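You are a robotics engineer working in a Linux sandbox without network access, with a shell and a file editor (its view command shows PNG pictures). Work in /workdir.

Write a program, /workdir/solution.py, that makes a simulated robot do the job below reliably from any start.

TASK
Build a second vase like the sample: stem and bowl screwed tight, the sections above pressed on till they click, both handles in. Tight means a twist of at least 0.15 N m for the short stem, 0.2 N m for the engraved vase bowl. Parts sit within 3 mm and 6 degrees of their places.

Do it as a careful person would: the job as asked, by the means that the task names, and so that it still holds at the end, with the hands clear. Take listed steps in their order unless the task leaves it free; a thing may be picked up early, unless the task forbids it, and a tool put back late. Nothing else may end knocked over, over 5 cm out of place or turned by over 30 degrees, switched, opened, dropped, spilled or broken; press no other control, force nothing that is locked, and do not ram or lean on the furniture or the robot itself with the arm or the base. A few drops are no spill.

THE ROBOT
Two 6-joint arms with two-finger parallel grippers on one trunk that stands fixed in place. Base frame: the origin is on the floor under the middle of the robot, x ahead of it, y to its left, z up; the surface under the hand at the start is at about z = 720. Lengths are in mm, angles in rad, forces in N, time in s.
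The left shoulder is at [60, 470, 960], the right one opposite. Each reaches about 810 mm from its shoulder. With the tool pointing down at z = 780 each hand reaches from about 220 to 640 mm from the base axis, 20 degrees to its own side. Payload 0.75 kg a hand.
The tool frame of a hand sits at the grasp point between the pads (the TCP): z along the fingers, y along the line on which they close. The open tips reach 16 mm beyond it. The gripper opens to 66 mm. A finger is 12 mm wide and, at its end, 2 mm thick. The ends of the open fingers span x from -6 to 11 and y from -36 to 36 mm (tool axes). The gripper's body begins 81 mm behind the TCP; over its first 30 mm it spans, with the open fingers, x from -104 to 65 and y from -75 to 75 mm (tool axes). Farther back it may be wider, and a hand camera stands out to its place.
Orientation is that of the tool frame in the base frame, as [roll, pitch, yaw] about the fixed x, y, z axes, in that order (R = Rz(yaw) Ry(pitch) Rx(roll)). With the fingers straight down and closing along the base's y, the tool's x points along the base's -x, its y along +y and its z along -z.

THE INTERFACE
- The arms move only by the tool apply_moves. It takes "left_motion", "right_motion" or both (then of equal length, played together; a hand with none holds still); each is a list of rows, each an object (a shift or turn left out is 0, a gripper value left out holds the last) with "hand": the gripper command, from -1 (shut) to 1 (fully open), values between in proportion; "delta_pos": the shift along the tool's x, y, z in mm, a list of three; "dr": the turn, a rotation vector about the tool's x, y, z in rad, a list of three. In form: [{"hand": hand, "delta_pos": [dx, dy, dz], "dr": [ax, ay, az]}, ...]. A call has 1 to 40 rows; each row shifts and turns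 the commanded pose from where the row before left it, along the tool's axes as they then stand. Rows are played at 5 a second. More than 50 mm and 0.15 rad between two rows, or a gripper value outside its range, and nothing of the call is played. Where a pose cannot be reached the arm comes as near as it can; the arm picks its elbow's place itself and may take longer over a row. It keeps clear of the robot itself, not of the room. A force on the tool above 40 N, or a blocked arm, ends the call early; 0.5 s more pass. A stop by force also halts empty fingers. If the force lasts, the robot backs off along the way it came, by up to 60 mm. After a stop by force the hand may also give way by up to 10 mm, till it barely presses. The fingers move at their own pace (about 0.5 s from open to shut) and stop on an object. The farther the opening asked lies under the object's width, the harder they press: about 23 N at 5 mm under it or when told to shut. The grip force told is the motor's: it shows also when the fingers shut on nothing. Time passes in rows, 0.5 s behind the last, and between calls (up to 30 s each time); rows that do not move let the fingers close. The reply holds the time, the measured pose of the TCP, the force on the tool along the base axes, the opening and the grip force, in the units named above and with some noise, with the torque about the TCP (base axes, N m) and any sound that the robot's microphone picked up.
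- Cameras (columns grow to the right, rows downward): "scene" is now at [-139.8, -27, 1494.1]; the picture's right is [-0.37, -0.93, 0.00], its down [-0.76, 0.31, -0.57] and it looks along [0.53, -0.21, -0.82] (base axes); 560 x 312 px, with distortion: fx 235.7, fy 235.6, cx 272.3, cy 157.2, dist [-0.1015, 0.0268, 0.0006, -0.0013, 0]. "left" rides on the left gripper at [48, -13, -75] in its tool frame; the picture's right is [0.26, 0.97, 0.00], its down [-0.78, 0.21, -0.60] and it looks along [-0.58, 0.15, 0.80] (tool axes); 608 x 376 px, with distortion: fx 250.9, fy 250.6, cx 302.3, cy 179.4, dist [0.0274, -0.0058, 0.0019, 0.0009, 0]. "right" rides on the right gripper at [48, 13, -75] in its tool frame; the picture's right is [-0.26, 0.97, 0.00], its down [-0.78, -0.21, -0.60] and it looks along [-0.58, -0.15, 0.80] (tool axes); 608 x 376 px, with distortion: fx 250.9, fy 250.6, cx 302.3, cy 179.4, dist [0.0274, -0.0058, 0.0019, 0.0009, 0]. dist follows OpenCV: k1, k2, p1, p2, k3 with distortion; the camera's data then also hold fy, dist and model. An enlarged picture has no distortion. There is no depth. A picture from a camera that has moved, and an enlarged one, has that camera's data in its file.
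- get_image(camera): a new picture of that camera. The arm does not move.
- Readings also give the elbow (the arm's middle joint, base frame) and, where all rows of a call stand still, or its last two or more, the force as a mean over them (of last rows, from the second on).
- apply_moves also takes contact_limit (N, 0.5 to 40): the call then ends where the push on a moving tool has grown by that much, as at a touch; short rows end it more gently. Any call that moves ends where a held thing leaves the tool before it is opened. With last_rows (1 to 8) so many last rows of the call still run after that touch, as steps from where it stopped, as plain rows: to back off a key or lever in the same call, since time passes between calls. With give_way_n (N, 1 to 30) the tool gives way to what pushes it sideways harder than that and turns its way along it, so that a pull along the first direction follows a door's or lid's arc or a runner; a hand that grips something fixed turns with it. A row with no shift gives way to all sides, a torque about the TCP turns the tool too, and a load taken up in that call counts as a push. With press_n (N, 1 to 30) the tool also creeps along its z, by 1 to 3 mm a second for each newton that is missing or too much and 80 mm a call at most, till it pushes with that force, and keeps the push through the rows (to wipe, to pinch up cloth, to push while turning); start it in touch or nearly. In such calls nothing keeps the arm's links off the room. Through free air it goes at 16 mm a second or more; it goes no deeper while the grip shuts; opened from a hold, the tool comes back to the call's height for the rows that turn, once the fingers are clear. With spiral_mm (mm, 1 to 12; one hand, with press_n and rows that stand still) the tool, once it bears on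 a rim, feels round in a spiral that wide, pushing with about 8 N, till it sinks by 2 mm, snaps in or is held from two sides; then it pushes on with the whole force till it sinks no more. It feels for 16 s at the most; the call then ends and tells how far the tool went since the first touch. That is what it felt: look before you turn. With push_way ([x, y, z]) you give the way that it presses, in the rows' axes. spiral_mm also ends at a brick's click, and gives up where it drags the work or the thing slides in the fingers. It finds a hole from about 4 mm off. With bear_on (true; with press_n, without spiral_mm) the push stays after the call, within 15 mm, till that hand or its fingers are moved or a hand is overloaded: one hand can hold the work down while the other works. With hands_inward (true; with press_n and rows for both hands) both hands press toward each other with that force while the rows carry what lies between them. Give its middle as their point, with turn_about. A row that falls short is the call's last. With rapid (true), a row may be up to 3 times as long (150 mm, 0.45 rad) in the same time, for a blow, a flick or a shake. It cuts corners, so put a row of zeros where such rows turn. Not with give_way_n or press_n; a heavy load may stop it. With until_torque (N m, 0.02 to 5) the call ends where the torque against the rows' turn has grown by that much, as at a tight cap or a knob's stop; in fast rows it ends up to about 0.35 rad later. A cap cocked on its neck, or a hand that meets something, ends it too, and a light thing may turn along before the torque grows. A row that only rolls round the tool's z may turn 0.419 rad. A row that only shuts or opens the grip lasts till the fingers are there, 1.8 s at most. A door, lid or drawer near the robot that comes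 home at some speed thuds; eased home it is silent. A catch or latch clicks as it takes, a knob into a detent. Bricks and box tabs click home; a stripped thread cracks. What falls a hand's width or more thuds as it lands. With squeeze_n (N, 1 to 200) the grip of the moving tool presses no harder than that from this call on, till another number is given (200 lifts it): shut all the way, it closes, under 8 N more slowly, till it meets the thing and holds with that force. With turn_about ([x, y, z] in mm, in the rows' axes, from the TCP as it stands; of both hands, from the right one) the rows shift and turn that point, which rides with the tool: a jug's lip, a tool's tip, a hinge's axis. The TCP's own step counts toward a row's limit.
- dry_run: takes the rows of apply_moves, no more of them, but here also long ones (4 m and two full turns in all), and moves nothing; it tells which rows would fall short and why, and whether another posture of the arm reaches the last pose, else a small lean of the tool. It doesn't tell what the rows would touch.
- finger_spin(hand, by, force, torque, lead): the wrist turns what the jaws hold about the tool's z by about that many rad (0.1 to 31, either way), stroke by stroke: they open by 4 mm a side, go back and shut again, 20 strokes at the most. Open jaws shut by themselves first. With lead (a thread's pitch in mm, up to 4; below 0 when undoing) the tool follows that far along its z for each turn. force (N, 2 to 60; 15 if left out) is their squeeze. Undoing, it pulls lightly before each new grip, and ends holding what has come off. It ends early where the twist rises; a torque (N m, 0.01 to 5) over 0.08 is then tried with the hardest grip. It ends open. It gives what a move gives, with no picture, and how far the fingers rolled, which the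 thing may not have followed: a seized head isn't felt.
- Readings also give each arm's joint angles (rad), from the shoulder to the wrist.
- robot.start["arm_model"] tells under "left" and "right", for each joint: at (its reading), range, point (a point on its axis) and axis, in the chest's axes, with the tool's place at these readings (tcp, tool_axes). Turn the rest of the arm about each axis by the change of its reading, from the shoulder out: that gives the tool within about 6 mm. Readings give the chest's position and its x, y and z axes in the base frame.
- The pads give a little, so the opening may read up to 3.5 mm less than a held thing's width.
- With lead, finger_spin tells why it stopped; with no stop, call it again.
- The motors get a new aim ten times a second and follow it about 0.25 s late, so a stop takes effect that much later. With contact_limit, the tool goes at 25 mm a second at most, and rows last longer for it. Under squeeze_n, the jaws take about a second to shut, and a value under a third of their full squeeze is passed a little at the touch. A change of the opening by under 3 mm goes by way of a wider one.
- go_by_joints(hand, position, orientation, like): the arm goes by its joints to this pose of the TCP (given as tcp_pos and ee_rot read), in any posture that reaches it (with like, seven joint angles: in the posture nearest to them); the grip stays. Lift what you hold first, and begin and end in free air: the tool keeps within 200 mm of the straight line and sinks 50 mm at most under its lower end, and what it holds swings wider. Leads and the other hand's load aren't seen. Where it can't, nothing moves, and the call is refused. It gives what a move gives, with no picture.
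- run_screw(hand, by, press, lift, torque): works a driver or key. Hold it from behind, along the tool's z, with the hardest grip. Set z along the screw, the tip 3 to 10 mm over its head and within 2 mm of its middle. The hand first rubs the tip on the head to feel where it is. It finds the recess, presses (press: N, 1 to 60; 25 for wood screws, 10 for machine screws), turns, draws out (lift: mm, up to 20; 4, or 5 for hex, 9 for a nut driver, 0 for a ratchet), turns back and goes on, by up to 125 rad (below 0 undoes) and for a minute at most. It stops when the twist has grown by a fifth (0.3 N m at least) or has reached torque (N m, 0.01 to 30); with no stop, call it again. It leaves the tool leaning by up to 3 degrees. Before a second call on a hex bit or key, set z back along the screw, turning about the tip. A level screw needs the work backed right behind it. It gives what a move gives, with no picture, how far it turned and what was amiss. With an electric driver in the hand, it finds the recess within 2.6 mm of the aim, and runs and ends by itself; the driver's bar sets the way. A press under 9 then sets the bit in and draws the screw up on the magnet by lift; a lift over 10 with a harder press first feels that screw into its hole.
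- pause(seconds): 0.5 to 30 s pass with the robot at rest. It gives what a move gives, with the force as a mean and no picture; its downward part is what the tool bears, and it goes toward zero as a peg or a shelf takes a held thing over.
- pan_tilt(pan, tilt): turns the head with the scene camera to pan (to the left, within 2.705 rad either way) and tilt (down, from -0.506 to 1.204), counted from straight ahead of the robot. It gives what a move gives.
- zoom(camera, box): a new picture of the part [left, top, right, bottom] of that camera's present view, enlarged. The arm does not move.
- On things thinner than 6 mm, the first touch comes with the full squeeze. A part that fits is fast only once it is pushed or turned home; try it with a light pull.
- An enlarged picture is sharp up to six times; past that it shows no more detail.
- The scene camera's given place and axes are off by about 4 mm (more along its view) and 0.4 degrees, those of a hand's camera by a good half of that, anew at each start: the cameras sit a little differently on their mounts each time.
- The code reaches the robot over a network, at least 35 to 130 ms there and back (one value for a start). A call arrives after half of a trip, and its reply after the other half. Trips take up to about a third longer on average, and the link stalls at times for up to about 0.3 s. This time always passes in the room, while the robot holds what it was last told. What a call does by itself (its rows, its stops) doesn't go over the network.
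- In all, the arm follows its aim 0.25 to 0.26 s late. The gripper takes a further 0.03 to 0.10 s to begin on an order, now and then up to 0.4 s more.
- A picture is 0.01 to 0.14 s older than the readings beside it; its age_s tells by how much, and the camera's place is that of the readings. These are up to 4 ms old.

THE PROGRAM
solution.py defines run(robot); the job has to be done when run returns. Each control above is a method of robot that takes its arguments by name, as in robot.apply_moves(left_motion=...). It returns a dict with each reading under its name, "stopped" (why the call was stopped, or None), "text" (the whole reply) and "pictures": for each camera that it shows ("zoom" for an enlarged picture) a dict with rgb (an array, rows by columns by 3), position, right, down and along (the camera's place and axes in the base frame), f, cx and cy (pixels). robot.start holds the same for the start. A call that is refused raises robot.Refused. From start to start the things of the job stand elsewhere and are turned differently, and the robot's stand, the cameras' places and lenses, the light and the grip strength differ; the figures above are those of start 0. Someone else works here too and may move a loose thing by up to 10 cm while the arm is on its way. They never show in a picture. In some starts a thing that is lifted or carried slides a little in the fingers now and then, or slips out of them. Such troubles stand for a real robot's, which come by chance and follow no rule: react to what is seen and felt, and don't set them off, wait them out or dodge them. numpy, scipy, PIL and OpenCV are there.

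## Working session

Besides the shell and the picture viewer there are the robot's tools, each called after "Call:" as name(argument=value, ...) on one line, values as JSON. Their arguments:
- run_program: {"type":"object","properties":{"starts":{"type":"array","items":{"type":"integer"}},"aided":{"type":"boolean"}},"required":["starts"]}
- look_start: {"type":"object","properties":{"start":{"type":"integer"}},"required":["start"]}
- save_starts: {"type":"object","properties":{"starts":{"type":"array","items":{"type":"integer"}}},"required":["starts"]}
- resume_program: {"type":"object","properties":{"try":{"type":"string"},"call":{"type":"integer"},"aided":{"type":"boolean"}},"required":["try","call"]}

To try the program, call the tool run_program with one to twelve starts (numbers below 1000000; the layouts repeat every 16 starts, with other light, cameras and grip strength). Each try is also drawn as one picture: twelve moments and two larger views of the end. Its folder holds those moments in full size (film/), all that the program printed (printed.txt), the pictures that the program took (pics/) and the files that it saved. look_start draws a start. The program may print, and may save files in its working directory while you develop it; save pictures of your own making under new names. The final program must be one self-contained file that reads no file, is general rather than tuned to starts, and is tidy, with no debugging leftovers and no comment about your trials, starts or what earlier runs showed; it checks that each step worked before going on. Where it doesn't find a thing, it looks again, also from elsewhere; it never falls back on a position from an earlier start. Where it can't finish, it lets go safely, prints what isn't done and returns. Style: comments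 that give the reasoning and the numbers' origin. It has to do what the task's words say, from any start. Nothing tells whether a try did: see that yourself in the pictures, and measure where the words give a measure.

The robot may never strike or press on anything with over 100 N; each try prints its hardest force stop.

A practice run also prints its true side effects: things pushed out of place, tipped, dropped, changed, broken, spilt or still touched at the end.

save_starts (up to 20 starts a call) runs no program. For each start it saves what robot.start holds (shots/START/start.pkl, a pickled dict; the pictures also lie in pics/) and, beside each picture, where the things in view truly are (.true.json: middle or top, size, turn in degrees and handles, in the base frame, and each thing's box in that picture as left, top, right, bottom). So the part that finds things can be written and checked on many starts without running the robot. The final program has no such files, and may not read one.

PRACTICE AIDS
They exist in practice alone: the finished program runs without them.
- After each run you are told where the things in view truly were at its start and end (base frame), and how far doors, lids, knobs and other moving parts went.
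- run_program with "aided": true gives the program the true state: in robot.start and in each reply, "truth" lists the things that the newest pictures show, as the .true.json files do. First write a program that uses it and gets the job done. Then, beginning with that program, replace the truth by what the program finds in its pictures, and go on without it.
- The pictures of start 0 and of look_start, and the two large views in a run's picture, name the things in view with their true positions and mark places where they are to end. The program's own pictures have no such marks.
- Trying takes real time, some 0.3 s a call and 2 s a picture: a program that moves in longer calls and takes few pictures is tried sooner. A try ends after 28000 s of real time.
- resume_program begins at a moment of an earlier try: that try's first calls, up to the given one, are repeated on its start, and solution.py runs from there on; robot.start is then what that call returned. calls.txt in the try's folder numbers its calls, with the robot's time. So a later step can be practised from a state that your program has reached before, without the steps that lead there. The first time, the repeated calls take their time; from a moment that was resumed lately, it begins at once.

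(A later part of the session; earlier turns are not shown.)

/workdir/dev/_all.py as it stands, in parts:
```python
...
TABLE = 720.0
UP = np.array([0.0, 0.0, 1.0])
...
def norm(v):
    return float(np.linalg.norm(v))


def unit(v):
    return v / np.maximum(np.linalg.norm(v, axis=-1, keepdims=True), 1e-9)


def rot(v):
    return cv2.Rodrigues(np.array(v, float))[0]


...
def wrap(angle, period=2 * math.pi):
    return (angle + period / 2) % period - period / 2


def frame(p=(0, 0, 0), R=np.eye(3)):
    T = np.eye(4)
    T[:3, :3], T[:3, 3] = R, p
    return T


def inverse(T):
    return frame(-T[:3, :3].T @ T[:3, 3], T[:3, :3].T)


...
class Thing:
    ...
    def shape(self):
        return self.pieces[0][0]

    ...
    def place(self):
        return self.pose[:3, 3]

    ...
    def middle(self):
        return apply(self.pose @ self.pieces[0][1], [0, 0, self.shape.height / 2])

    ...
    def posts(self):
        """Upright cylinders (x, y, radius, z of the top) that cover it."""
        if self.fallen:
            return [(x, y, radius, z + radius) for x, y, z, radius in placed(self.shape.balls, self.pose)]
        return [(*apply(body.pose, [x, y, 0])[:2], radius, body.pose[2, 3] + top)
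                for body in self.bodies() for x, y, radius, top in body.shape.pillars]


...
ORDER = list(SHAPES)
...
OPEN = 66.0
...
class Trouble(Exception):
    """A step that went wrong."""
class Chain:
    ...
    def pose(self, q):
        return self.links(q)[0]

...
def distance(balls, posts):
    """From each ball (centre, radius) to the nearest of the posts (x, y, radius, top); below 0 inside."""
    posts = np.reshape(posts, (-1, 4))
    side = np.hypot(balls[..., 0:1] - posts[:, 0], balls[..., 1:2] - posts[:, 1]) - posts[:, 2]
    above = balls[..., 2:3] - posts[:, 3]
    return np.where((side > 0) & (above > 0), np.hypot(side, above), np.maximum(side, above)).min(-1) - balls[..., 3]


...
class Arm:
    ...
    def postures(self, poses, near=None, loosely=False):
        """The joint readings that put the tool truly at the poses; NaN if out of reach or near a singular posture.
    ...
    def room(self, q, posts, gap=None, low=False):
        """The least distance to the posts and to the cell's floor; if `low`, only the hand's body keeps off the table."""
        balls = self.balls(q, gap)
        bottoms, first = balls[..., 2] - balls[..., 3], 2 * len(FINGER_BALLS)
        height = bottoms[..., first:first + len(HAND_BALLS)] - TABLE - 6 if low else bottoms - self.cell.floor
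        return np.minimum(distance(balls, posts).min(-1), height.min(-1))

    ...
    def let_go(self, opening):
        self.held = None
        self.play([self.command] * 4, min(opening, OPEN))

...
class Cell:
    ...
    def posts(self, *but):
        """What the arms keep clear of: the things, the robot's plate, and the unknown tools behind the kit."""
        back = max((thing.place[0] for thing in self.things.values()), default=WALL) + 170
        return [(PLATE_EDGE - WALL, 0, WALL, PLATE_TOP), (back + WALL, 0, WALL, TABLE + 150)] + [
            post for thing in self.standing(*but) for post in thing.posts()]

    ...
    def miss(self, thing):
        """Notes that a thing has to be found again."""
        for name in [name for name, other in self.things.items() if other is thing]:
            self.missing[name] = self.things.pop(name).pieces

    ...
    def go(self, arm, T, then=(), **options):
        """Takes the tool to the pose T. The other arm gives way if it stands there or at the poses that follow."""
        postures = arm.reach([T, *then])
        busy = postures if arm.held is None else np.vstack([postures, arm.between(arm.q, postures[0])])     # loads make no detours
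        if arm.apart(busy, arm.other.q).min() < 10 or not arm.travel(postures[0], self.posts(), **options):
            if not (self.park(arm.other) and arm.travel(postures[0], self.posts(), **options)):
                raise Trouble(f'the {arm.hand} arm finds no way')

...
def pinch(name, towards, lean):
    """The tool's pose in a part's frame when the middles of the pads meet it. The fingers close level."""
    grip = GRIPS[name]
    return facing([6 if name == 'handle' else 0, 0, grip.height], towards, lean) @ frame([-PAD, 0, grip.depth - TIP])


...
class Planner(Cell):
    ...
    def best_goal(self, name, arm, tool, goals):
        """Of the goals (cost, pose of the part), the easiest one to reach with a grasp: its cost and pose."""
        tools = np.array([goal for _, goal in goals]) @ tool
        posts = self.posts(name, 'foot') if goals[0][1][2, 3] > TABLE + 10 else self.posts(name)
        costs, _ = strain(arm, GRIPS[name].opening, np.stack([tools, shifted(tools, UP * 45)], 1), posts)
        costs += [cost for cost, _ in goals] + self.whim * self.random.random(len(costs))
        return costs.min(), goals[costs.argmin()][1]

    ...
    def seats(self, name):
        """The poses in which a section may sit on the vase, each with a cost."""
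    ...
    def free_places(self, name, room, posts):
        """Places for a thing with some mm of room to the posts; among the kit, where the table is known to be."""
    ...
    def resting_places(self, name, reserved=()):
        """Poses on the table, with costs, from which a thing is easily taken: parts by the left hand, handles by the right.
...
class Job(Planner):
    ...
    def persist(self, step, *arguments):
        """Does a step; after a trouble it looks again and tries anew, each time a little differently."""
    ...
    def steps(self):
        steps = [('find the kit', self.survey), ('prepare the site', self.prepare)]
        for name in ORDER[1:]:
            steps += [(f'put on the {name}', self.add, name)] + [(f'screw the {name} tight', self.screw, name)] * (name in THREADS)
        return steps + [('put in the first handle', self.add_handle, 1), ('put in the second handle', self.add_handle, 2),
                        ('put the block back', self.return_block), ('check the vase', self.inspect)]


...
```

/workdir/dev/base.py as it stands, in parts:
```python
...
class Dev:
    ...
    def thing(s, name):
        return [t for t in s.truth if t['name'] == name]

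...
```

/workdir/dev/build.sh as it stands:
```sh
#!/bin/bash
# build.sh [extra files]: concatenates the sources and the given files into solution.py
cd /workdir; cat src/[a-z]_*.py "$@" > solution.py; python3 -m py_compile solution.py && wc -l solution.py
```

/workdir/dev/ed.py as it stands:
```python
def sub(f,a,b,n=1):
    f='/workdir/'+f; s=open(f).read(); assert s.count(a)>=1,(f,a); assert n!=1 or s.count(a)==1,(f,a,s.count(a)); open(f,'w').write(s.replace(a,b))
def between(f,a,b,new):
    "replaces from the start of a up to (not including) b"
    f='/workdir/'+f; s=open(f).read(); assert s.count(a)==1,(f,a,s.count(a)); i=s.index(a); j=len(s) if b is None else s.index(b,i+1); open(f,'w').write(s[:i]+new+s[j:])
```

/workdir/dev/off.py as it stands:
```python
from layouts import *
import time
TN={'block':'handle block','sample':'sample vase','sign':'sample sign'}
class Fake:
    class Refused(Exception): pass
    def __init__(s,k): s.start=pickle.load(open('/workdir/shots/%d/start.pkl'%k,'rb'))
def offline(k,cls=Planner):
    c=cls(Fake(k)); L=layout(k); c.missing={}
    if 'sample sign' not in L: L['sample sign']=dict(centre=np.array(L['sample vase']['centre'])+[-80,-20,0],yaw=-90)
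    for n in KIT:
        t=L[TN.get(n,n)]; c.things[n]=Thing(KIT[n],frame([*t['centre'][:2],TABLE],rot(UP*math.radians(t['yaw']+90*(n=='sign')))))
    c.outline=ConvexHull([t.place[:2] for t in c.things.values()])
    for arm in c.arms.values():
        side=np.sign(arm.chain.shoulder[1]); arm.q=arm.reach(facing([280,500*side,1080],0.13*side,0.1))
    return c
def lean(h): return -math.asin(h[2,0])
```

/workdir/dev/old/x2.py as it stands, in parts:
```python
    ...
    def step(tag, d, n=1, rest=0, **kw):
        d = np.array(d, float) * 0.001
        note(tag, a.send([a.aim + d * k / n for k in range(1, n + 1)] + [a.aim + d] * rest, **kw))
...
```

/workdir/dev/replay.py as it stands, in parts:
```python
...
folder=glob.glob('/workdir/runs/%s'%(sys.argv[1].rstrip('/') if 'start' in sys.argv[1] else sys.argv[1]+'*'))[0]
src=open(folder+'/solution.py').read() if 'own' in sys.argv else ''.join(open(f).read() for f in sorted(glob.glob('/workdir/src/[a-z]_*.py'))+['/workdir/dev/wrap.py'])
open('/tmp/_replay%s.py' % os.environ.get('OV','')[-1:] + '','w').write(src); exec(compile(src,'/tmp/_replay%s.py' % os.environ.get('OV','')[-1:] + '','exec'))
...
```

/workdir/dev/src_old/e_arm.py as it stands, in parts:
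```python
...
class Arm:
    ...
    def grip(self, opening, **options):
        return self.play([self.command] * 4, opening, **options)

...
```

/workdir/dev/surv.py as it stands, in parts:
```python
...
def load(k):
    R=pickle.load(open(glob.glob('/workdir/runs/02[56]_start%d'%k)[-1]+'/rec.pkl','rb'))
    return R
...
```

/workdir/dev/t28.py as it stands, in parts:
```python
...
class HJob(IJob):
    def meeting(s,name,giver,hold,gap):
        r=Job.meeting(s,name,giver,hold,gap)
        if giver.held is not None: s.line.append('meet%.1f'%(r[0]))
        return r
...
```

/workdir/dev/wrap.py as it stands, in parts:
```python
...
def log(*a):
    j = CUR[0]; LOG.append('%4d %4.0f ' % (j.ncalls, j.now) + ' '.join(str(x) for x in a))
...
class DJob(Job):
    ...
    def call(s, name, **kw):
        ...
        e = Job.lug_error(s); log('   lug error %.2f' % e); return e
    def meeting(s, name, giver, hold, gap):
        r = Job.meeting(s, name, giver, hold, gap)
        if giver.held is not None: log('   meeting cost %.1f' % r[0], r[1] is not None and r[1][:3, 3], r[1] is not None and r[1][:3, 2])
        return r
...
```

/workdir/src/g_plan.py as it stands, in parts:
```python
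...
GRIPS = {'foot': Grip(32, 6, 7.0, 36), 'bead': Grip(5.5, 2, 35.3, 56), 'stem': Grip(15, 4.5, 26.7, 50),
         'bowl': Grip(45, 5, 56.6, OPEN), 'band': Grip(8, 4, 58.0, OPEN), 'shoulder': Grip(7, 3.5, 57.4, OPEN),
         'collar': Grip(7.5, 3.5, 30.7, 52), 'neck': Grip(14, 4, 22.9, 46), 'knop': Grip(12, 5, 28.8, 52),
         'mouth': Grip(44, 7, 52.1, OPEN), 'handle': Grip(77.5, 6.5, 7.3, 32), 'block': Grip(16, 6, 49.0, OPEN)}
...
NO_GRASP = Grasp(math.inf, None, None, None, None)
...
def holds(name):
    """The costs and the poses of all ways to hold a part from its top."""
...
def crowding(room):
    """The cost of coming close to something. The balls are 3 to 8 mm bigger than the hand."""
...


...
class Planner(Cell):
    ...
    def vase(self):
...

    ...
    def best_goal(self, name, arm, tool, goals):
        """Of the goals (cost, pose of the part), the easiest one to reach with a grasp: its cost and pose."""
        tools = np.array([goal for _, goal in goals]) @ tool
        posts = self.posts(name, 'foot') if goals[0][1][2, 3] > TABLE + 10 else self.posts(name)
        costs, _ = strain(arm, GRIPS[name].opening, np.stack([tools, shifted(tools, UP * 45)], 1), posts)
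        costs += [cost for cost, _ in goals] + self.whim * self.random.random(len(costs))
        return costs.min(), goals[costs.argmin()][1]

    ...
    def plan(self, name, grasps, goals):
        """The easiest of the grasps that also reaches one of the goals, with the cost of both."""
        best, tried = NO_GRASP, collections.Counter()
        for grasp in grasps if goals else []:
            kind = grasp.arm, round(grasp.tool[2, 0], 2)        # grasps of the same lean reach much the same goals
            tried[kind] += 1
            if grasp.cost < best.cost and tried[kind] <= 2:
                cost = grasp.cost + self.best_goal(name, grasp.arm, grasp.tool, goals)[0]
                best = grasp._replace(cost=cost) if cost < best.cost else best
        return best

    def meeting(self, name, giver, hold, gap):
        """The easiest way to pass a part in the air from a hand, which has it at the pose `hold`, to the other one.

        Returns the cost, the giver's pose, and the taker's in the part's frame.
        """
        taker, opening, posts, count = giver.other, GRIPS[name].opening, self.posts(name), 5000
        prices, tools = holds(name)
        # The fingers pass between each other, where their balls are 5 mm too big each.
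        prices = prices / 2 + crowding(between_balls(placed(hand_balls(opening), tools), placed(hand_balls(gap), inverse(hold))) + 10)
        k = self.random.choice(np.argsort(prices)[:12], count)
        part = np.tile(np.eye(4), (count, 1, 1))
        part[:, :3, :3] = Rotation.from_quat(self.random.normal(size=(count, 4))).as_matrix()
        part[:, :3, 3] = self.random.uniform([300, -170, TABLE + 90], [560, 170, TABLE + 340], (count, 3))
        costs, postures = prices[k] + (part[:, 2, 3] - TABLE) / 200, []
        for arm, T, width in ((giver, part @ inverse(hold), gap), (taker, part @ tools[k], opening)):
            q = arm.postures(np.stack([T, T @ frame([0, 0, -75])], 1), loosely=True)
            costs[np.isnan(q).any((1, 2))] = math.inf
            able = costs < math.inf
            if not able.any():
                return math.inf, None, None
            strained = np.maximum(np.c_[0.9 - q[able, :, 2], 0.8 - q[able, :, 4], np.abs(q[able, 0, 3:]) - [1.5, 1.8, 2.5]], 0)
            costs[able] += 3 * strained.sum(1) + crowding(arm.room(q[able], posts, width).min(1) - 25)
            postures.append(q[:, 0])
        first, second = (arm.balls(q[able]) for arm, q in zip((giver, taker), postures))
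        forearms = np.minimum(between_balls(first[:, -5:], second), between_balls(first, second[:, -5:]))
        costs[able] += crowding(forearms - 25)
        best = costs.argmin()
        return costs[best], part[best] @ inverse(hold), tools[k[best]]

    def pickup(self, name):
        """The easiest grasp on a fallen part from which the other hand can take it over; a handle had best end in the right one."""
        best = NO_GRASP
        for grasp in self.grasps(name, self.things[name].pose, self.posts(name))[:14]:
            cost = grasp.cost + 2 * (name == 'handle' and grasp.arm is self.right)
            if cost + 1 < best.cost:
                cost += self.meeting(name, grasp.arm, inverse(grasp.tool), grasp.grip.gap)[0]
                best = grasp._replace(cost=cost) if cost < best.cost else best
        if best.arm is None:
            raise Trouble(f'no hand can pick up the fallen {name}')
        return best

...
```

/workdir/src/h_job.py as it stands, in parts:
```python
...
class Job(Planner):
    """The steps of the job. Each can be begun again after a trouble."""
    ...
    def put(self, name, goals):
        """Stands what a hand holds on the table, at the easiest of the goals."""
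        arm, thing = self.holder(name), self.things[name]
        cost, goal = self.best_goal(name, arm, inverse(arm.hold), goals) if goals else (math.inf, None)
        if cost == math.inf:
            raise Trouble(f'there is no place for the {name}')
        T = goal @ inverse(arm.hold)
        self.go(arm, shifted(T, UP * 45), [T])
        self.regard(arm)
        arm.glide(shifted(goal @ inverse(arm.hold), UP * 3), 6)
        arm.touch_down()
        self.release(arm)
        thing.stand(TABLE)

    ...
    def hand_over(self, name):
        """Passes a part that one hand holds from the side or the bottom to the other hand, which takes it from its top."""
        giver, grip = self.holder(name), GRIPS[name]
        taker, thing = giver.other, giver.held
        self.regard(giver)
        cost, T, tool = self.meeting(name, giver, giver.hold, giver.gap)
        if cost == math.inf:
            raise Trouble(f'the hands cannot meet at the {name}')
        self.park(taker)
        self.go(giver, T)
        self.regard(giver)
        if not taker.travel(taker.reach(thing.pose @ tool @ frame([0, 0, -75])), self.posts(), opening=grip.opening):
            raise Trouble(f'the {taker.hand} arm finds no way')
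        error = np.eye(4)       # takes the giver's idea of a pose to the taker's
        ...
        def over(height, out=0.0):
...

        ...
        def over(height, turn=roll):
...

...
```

```bash
cd /workdir/dev && cat > t29.py <<'P'
from dry import *
for k,name in ((7,'collar'),(3,'mouth'),(7,'band')):
    c=offline(k,IJob)
    for what,step,*args in c.steps():
        if step.__name__=='add' and args[0]==name: break
        c.persist(step,*args)
    goals=c.resting_places(name); print(k,len(goals),sorted({tuple(g[:2,3].round().astype(int).tolist()) for _,g in goals}), len(c.free_places(name,22,c.posts(name))))
    F=c.free_places(name,22,c.posts(name)); print('free',F.min(0),F.max(0),[tuple(p[:2].astype(int).tolist()) for p in F[np.argsort(np.linalg.norm(F-c.right.chain.shoulder,axis=1))][:60:4]])
    print([ (n,t.place[:2].round().tolist()) for n,t in c.things.items()])
    for lean in (0,0.15,0.3,0.45,0.6,0.72,-0.2,-0.4,-0.6): print(lean,[float(round(c.best_goal(name,c.right,pinch(name,0,lean),g)[0],1)) for g in (goals,c.seats(name))],end='; ')
    print()
P
python3 t29.py
```

```text
7 192 [(281, 249), (305, 237), (317, 357), (329, 345), (329, 357), (329, 369), (341, 345), (341, 357), (461, 69), (473, -3), (473, 81), (473, 93), (473, 105), (473, 117), (473, 129), (485, 117)] 569
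free [ 281. -195.  720.] [485. 537. 720.] [(281, -195), (293, -183), (281, -159), (305, -159), (293, -135), (317, -135), (425, -75), (437, -75), (293, 33), (413, -39), (437, -51), (365, 9), (281, 57), (425, -27), (473, -63)]
[('sample', [455.0, -165.0]), ('block', [319.0, -56.0]), ('sign', [375.0, -185.0]), ('foot', [358.0, 86.0]), ('collar', [330.0, 356.0]), ('neck', [425.0, 195.0]), ('knop', [353.0, 213.0]), ('mouth', [414.0, 284.0])]
0 [inf, inf]; 0.15 [inf, inf]; 0.3 [3.4, inf]; 0.45 [4.0, 0.1]; 0.6 [5.9, 0.1]; 0.72 [3.0, 0.1]; -0.2 [inf, inf]; -0.4 [inf, 0.5]; -0.6 [inf, 0.5]; 
3 192 [(342, 370), (354, 358), (354, 370), (354, 382), (366, 358), (366, 370), (402, 46), (402, 82), (414, 46), (426, 34), (426, 70), (438, 46), (438, 70), (450, 58), (462, 10), (462, 22)] 631
free [ 294.5 -182.2  720. ] [510.5 417.8 720. ] [(294, -182), (306, -170), (306, -158), (318, -158), (330, -158), (438, -86), (450, -62), (366, 21), (390, 9), (414, -2), (462, -38), (426, -2), (474, -38), (438, -2), (414, 21)]
[('sample', [505.0, -165.0]), ('block', [334.0, -59.0]), ('sign', [425.0, -185.0]), ('foot', [300.0, 85.0]), ('mouth', [357.0, 367.0])]
0 [inf, inf]; 0.15 [inf, inf]; 0.3 [1.0, inf]; 0.45 [0.7, 0.4]; 0.6 [0.8, 0.0]; 0.72 [1.1, 0.0]; -0.2 [1.5, inf]; -0.4 [1.2, inf]; -0.6 [1.2, 0.9]; 
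7 192 [(294, 251), (294, 263), (294, 275), (306, 263), (306, 275), (318, 275), (438, -25), (450, 71), (462, -1), (462, 95), (462, 107), (474, -1), (474, 11), (474, 23), (474, 131), (486, 71)] 198
free [ 293.65 -181.05  720.  ] [485.65 538.95 720.  ] [(293, -181), (437, -49), (461, -49), (413, -1), (461, -37), (413, 10), (449, -13), (473, -25), (425, 22), (449, 10), (461, 10), (473, 10), (485, 10), (485, 22), (449, 58)]
[('sample', [455.0, -165.0]), ('block', [319.0, -56.0]), ('sign', [375.0, -185.0]), ('foot', [358.0, 86.0]), ('band', [279.0, 235.0]), ('shoulder', [382.0, 458.0]), ('collar', [330.0, 356.0]), ('neck', [425.0, 195.0]), ('knop', [353.0, 213.0]), ('mouth', [414.0, 284.0])]
0 [inf, inf]; 0.15 [3.3, inf]; 0.3 [1.6, 0.3]; 0.45 [1.6, 0.1]; 0.6 [2.2, 0.1]; 0.72 [4.8, 0.2]; -0.2 [4.7, inf]; -0.4 [inf, 0.5]; -0.6 [inf, 0.5]; 
```

```bash
cd /workdir/dev && python3 - <<'P'
from ed import *
sub('src/g_plan.py', '''    def meeting(self, name, giver, hold, gap):
        """The easiest way to pass a part in the air from a hand, which has it at the pose `hold`, to the other one.

        Returns the cost, the giver's pose, and the taker's in the part's frame.
        """
        taker, opening, posts, count = giver.other, GRIPS[name].opening, self.posts(name), 5000
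        prices, tools = holds(name)
        # The fingers pass between each other, where their balls are 5 mm too big each.
        prices = prices / 2 + crowding(''', '''    def onward(self, name, arm):
        """The ways to hold a part from its top, with what it would cost an arm to bring it to the vase or to a resting place."""
        prices, tools = holds(name)
        if name == 'handle':        # the vase is turned to suit the arm
            return prices + 2 * (arm is self.left), tools
        ends = [(2.0, self.resting_places(name))] + ([(0.0, self.seats(name))] if ORDER[len(self.vase.pieces)] == name else [])
        leans = tools[:, 2, 0].round(2)
        for lean in set(leans):
            prices[leans == lean] += min(price + self.best_goal(name, arm, tools[leans == lean][0], goals)[0] for price, goals in ends)
        return prices, tools

    def meeting(self, name, giver, hold, gap, prices, tools):
        """The easiest way to pass a part in the air from a hand, which has it at the pose `hold`, to the other one.

        Returns the cost, the giver's pose, and the one of the tools (poses in the part's frame) that the taker comes to.
        """
        taker, opening, posts, count = giver.other, GRIPS[name].opening, self.posts(name), 5000
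        # The fingers pass between each other, where their balls are 5 mm too big each.
        prices = prices + crowding(''')
between('src/g_plan.py', "    def pickup(self, name):", "        if best.arm is None:", '''    def pickup(self, name):
        """The easiest grasp on a fallen part from which the other hand can take it over."""
        best, grasps = NO_GRASP, self.grasps(name, self.things[name].pose, self.posts(name))
        for arm in self.arms.values():
            onward = self.onward(name, arm.other)
            for grasp in [grasp for grasp in grasps if grasp.arm is arm][:12]:
                if grasp.cost + onward[0].min() + 1 < best.cost:
                    cost = grasp.cost + self.meeting(name, arm, inverse(grasp.tool), grasp.grip.gap, *onward)[0]
                    best = grasp._replace(cost=cost) if cost < best.cost else best
''')
sub('src/g_plan.py', '''        tools = np.array([goal for _, goal in goals]) @ tool
''', '''        if not goals:
            return math.inf, None
        tools = np.array([goal for _, goal in goals]) @ tool
''')
sub('src/g_plan.py', "for grasp in grasps if goals else []:", "for grasp in grasps:")
sub('src/h_job.py', "self.best_goal(name, arm, inverse(arm.hold), goals) if goals else (math.inf, None)", "self.best_goal(name, arm, inverse(arm.hold), goals)")
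sub('src/h_job.py', "self.meeting(name, giver, giver.hold, giver.gap)", "self.meeting(name, giver, giver.hold, giver.gap, *self.onward(name, taker))")
sub('dev/wrap.py', "    def meeting(s, name, giver, hold, gap):\n        r = Job.meeting(s, name, giver, hold, gap)", "    def meeting(s, name, giver, *a):\n        r = Job.meeting(s, name, giver, *a)")
sub('dev/t28.py', "    def meeting(s,name,giver,hold,gap):\n        r=Job.meeting(s,name,giver,hold,gap)", "    def meeting(s,name,giver,*a):\n        r=Job.meeting(s,name,giver,*a)")
P
(timeout 570 python3 t28.py 1 0 1 2 3 4 5 > /tmp/d0.txt 2>&1 &  timeout 570 python3 t28.py 2 6 7 9 11 13 14 > /tmp/d1.txt 2>&1; wait); cat /tmp/d0.txt /tmp/d1.txt
```

```text
band tilt 90 L0 [462. 119.] near foot 2 !![no hand gets at the band make_room<retrieve<fetch] FAILED | 1s
collar tilt 180 L0 [452. 107.] near foot 6 !![no hand gets at the collar make_room<retrieve<fetch] FAILED | 3s
mouth tilt 68 L2 [291. 179.] near foot 39 !![no hand gets at the mouth make_room<retrieve<fetch] FAILED | 0s
bowl tilt 67 L3 [256.  -5.] near block -2 !![no hand gets at the bowl make_room<retrieve<fetch] FAILED | 2s
failed 4 of 60
bowl tilt 67 L7 [476. -30.] near sample 42 !![no hand gets at the bowl make_room<retrieve<fetch] FAILED | 1s
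handle tilt 90 L9 [400.  -2.] near foot 36 !![no hand can pick up the fallen handle pickup<add_handle<logged] FAILED | 3s
collar tilt 125 L11 [356. 162.] near foot 0 !![no hand gets at the collar make_room<retrieve<fetch] FAILED | 2s
mouth tilt 68 L11 [412. 114.] near foot 2 !![no hand gets at the mouth make_room<retrieve<fetch] FAILED | 0s
handle tilt 90 L11 [266.  98.] near foot 14 !![no hand gets at the handle make_room<add_handle<logged] FAILED | 1s
collar tilt 125 L13 [275. 112.] near foot 10 !![no hand gets at the collar make_room<retrieve<fetch] FAILED | 2s
handle tilt 90 L13 [290.  -4.] near foot -11 !![no hand gets at the handle make_room<add_handle<logged] FAILED | 1s
stem tilt 81 L14 [313.  52.] near foot -6 !![no hand gets at the stem make_room<retrieve<fetch] FAILED | 1s
failed 8 of 60
```

```bash
cd /workdir; tail -qn1 runs/028*/log.txt runs/029*/log.txt; python3 - <<'P'
import pickle,glob
for k in range(16):
    s=pickle.load(open('/workdir/shots/%d/start.pkl'%k,'rb')); r=glob.glob('/workdir/runs/029_start%d/replay.pkl'%k)
    print(k,s['left_tcp_pos'], pickle.load(open(r[0],'rb'))['start']['left_tcp_pos'] if r else '')
P
```

```text
 849 1518 END real 2086 cpu 94
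 692 1176 END real 1683 cpu 87
  96  228 END real 349 cpu 41
 807 1520 END real 2304 cpu 116
 723 1790 END real 2266 cpu 93
 842 1454 END real 2087 cpu 93
 356 1264 END real 1365 cpu 84
 713 1279 END real 1888 cpu 96
 688 1207 END real 1852 cpu 96
 617 1127 END real 1723 cpu 80
 391 1090 END real 1234 cpu 84
1020 2021 END real 3234 cpu 177
 710 1256 END real 1904 cpu 92
 749 1334 END real 1933 cpu 92
0 [324.3, 141.5, 1037.4] 
1 [337.8, 105.7, 1009.3] [337.8, 105.7, 1009.3]
2 [314.5, 161.3, 1039.2] [314.5, 161.3, 1039.2]
3 [366.8, 200.3, 985.8] [366.8, 200.3, 985.8]
4 [335.1, 111.1, 1049.1] [335.1, 111.1, 1049.1]
5 [456.7, 331.0, 1017.8] 
6 [347.2, 62.1, 956.4] [347.2, 62.1, 956.4]
7 [386.9, 417.5, 982.7] [386.9, 417.5, 982.7]
8 [448.5, 378.4, 968.2] [448.5, 378.4, 968.2]
9 [353.1, 224.1, 1028.7] [353.1, 224.1, 1028.7]
10 [332.3, 325.5, 1001.7] [332.3, 325.5, 1001.7]
11 [392.0, 241.9, 989.0] [392.0, 241.9, 989.0]
12 [355.5, 455.2, 955.7] 
13 [425.1, 204.4, 952.9] [425.1, 204.4, 952.9]
14 [349.4, 395.0, 1027.5] [349.4, 395.0, 1027.5]
15 [401.2, 253.4, 975.2] 
```

```bash
cd /workdir/dev && cat > drops.py <<'P'

# ---- practice only: lets parts fall on purpose
DROPS = {324.3: ['stem', 'band', 'knop'], 366.8: ['bowl', 'collar', 'handle'], 456.7: ['shoulder', 'neck', 'mouth'],
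         448.5: ['stem', 'shoulder', 'handle'], 355.5: ['neck', 'knop', 'mouth'], 401.2: ['band', 'collar', 'handle']}
_insert = Job.insert
def _dropping(s, arm, *a, **k):
    name = next(n for n in s.things if s.things[n] is arm.held)
    if not hasattr(s, 'drops'): s.drops = list(DROPS.get(s.robot.start['left_tcp_pos'][0], []))
    if name in s.drops:
        s.drops.remove(name); best = (math.inf, None); rng = np.random.default_rng(s.ncalls); thing = arm.held
        for _ in range(600):
            P = thing.middle + (s.vase.place - thing.place) * rng.uniform(0, 0.7) + rng.normal(0, 30, 3); P[2] = TABLE + thing.shape.bound + 14
            R = rot(unit(rng.normal(0, 1, 3) * [1, 1, 0]) * rng.uniform(0.9, 1.2)) @ thing.pose[:3, :3]
            T = frame(P, R) @ frame(-UP * thing.shape.height / 2) @ inverse(arm.hold); q = arm.postures(T)
            if np.isfinite(q).all() and P[0] > 280 and arm.room(q, s.posts(), low=True) > 15:
                cost = np.abs(q - arm.q).sum() / 3 - min(distance(np.r_[P[:2], TABLE, 0], s.posts()), 80) / 30
                if cost < best[0]: best = (cost, T)
        if best[1] is not None:
            s.go(arm, best[1]); log(' DROP', name, thing.middle.round(), thing.pose[:3, 2]); arm.let_go(OPEN); s.miss(thing)
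            s.call('pause', seconds=2)
            raise Trouble('dropped on purpose')
        log(' NO DROP', name)
    return _insert(s, arm, *a, **k)
Job.insert = _dropping
P
cd /workdir; dev/build.sh dev/wrap.py dev/drops.py; cp -r src dev/src_v031
```

```text
2576 solution.py
```

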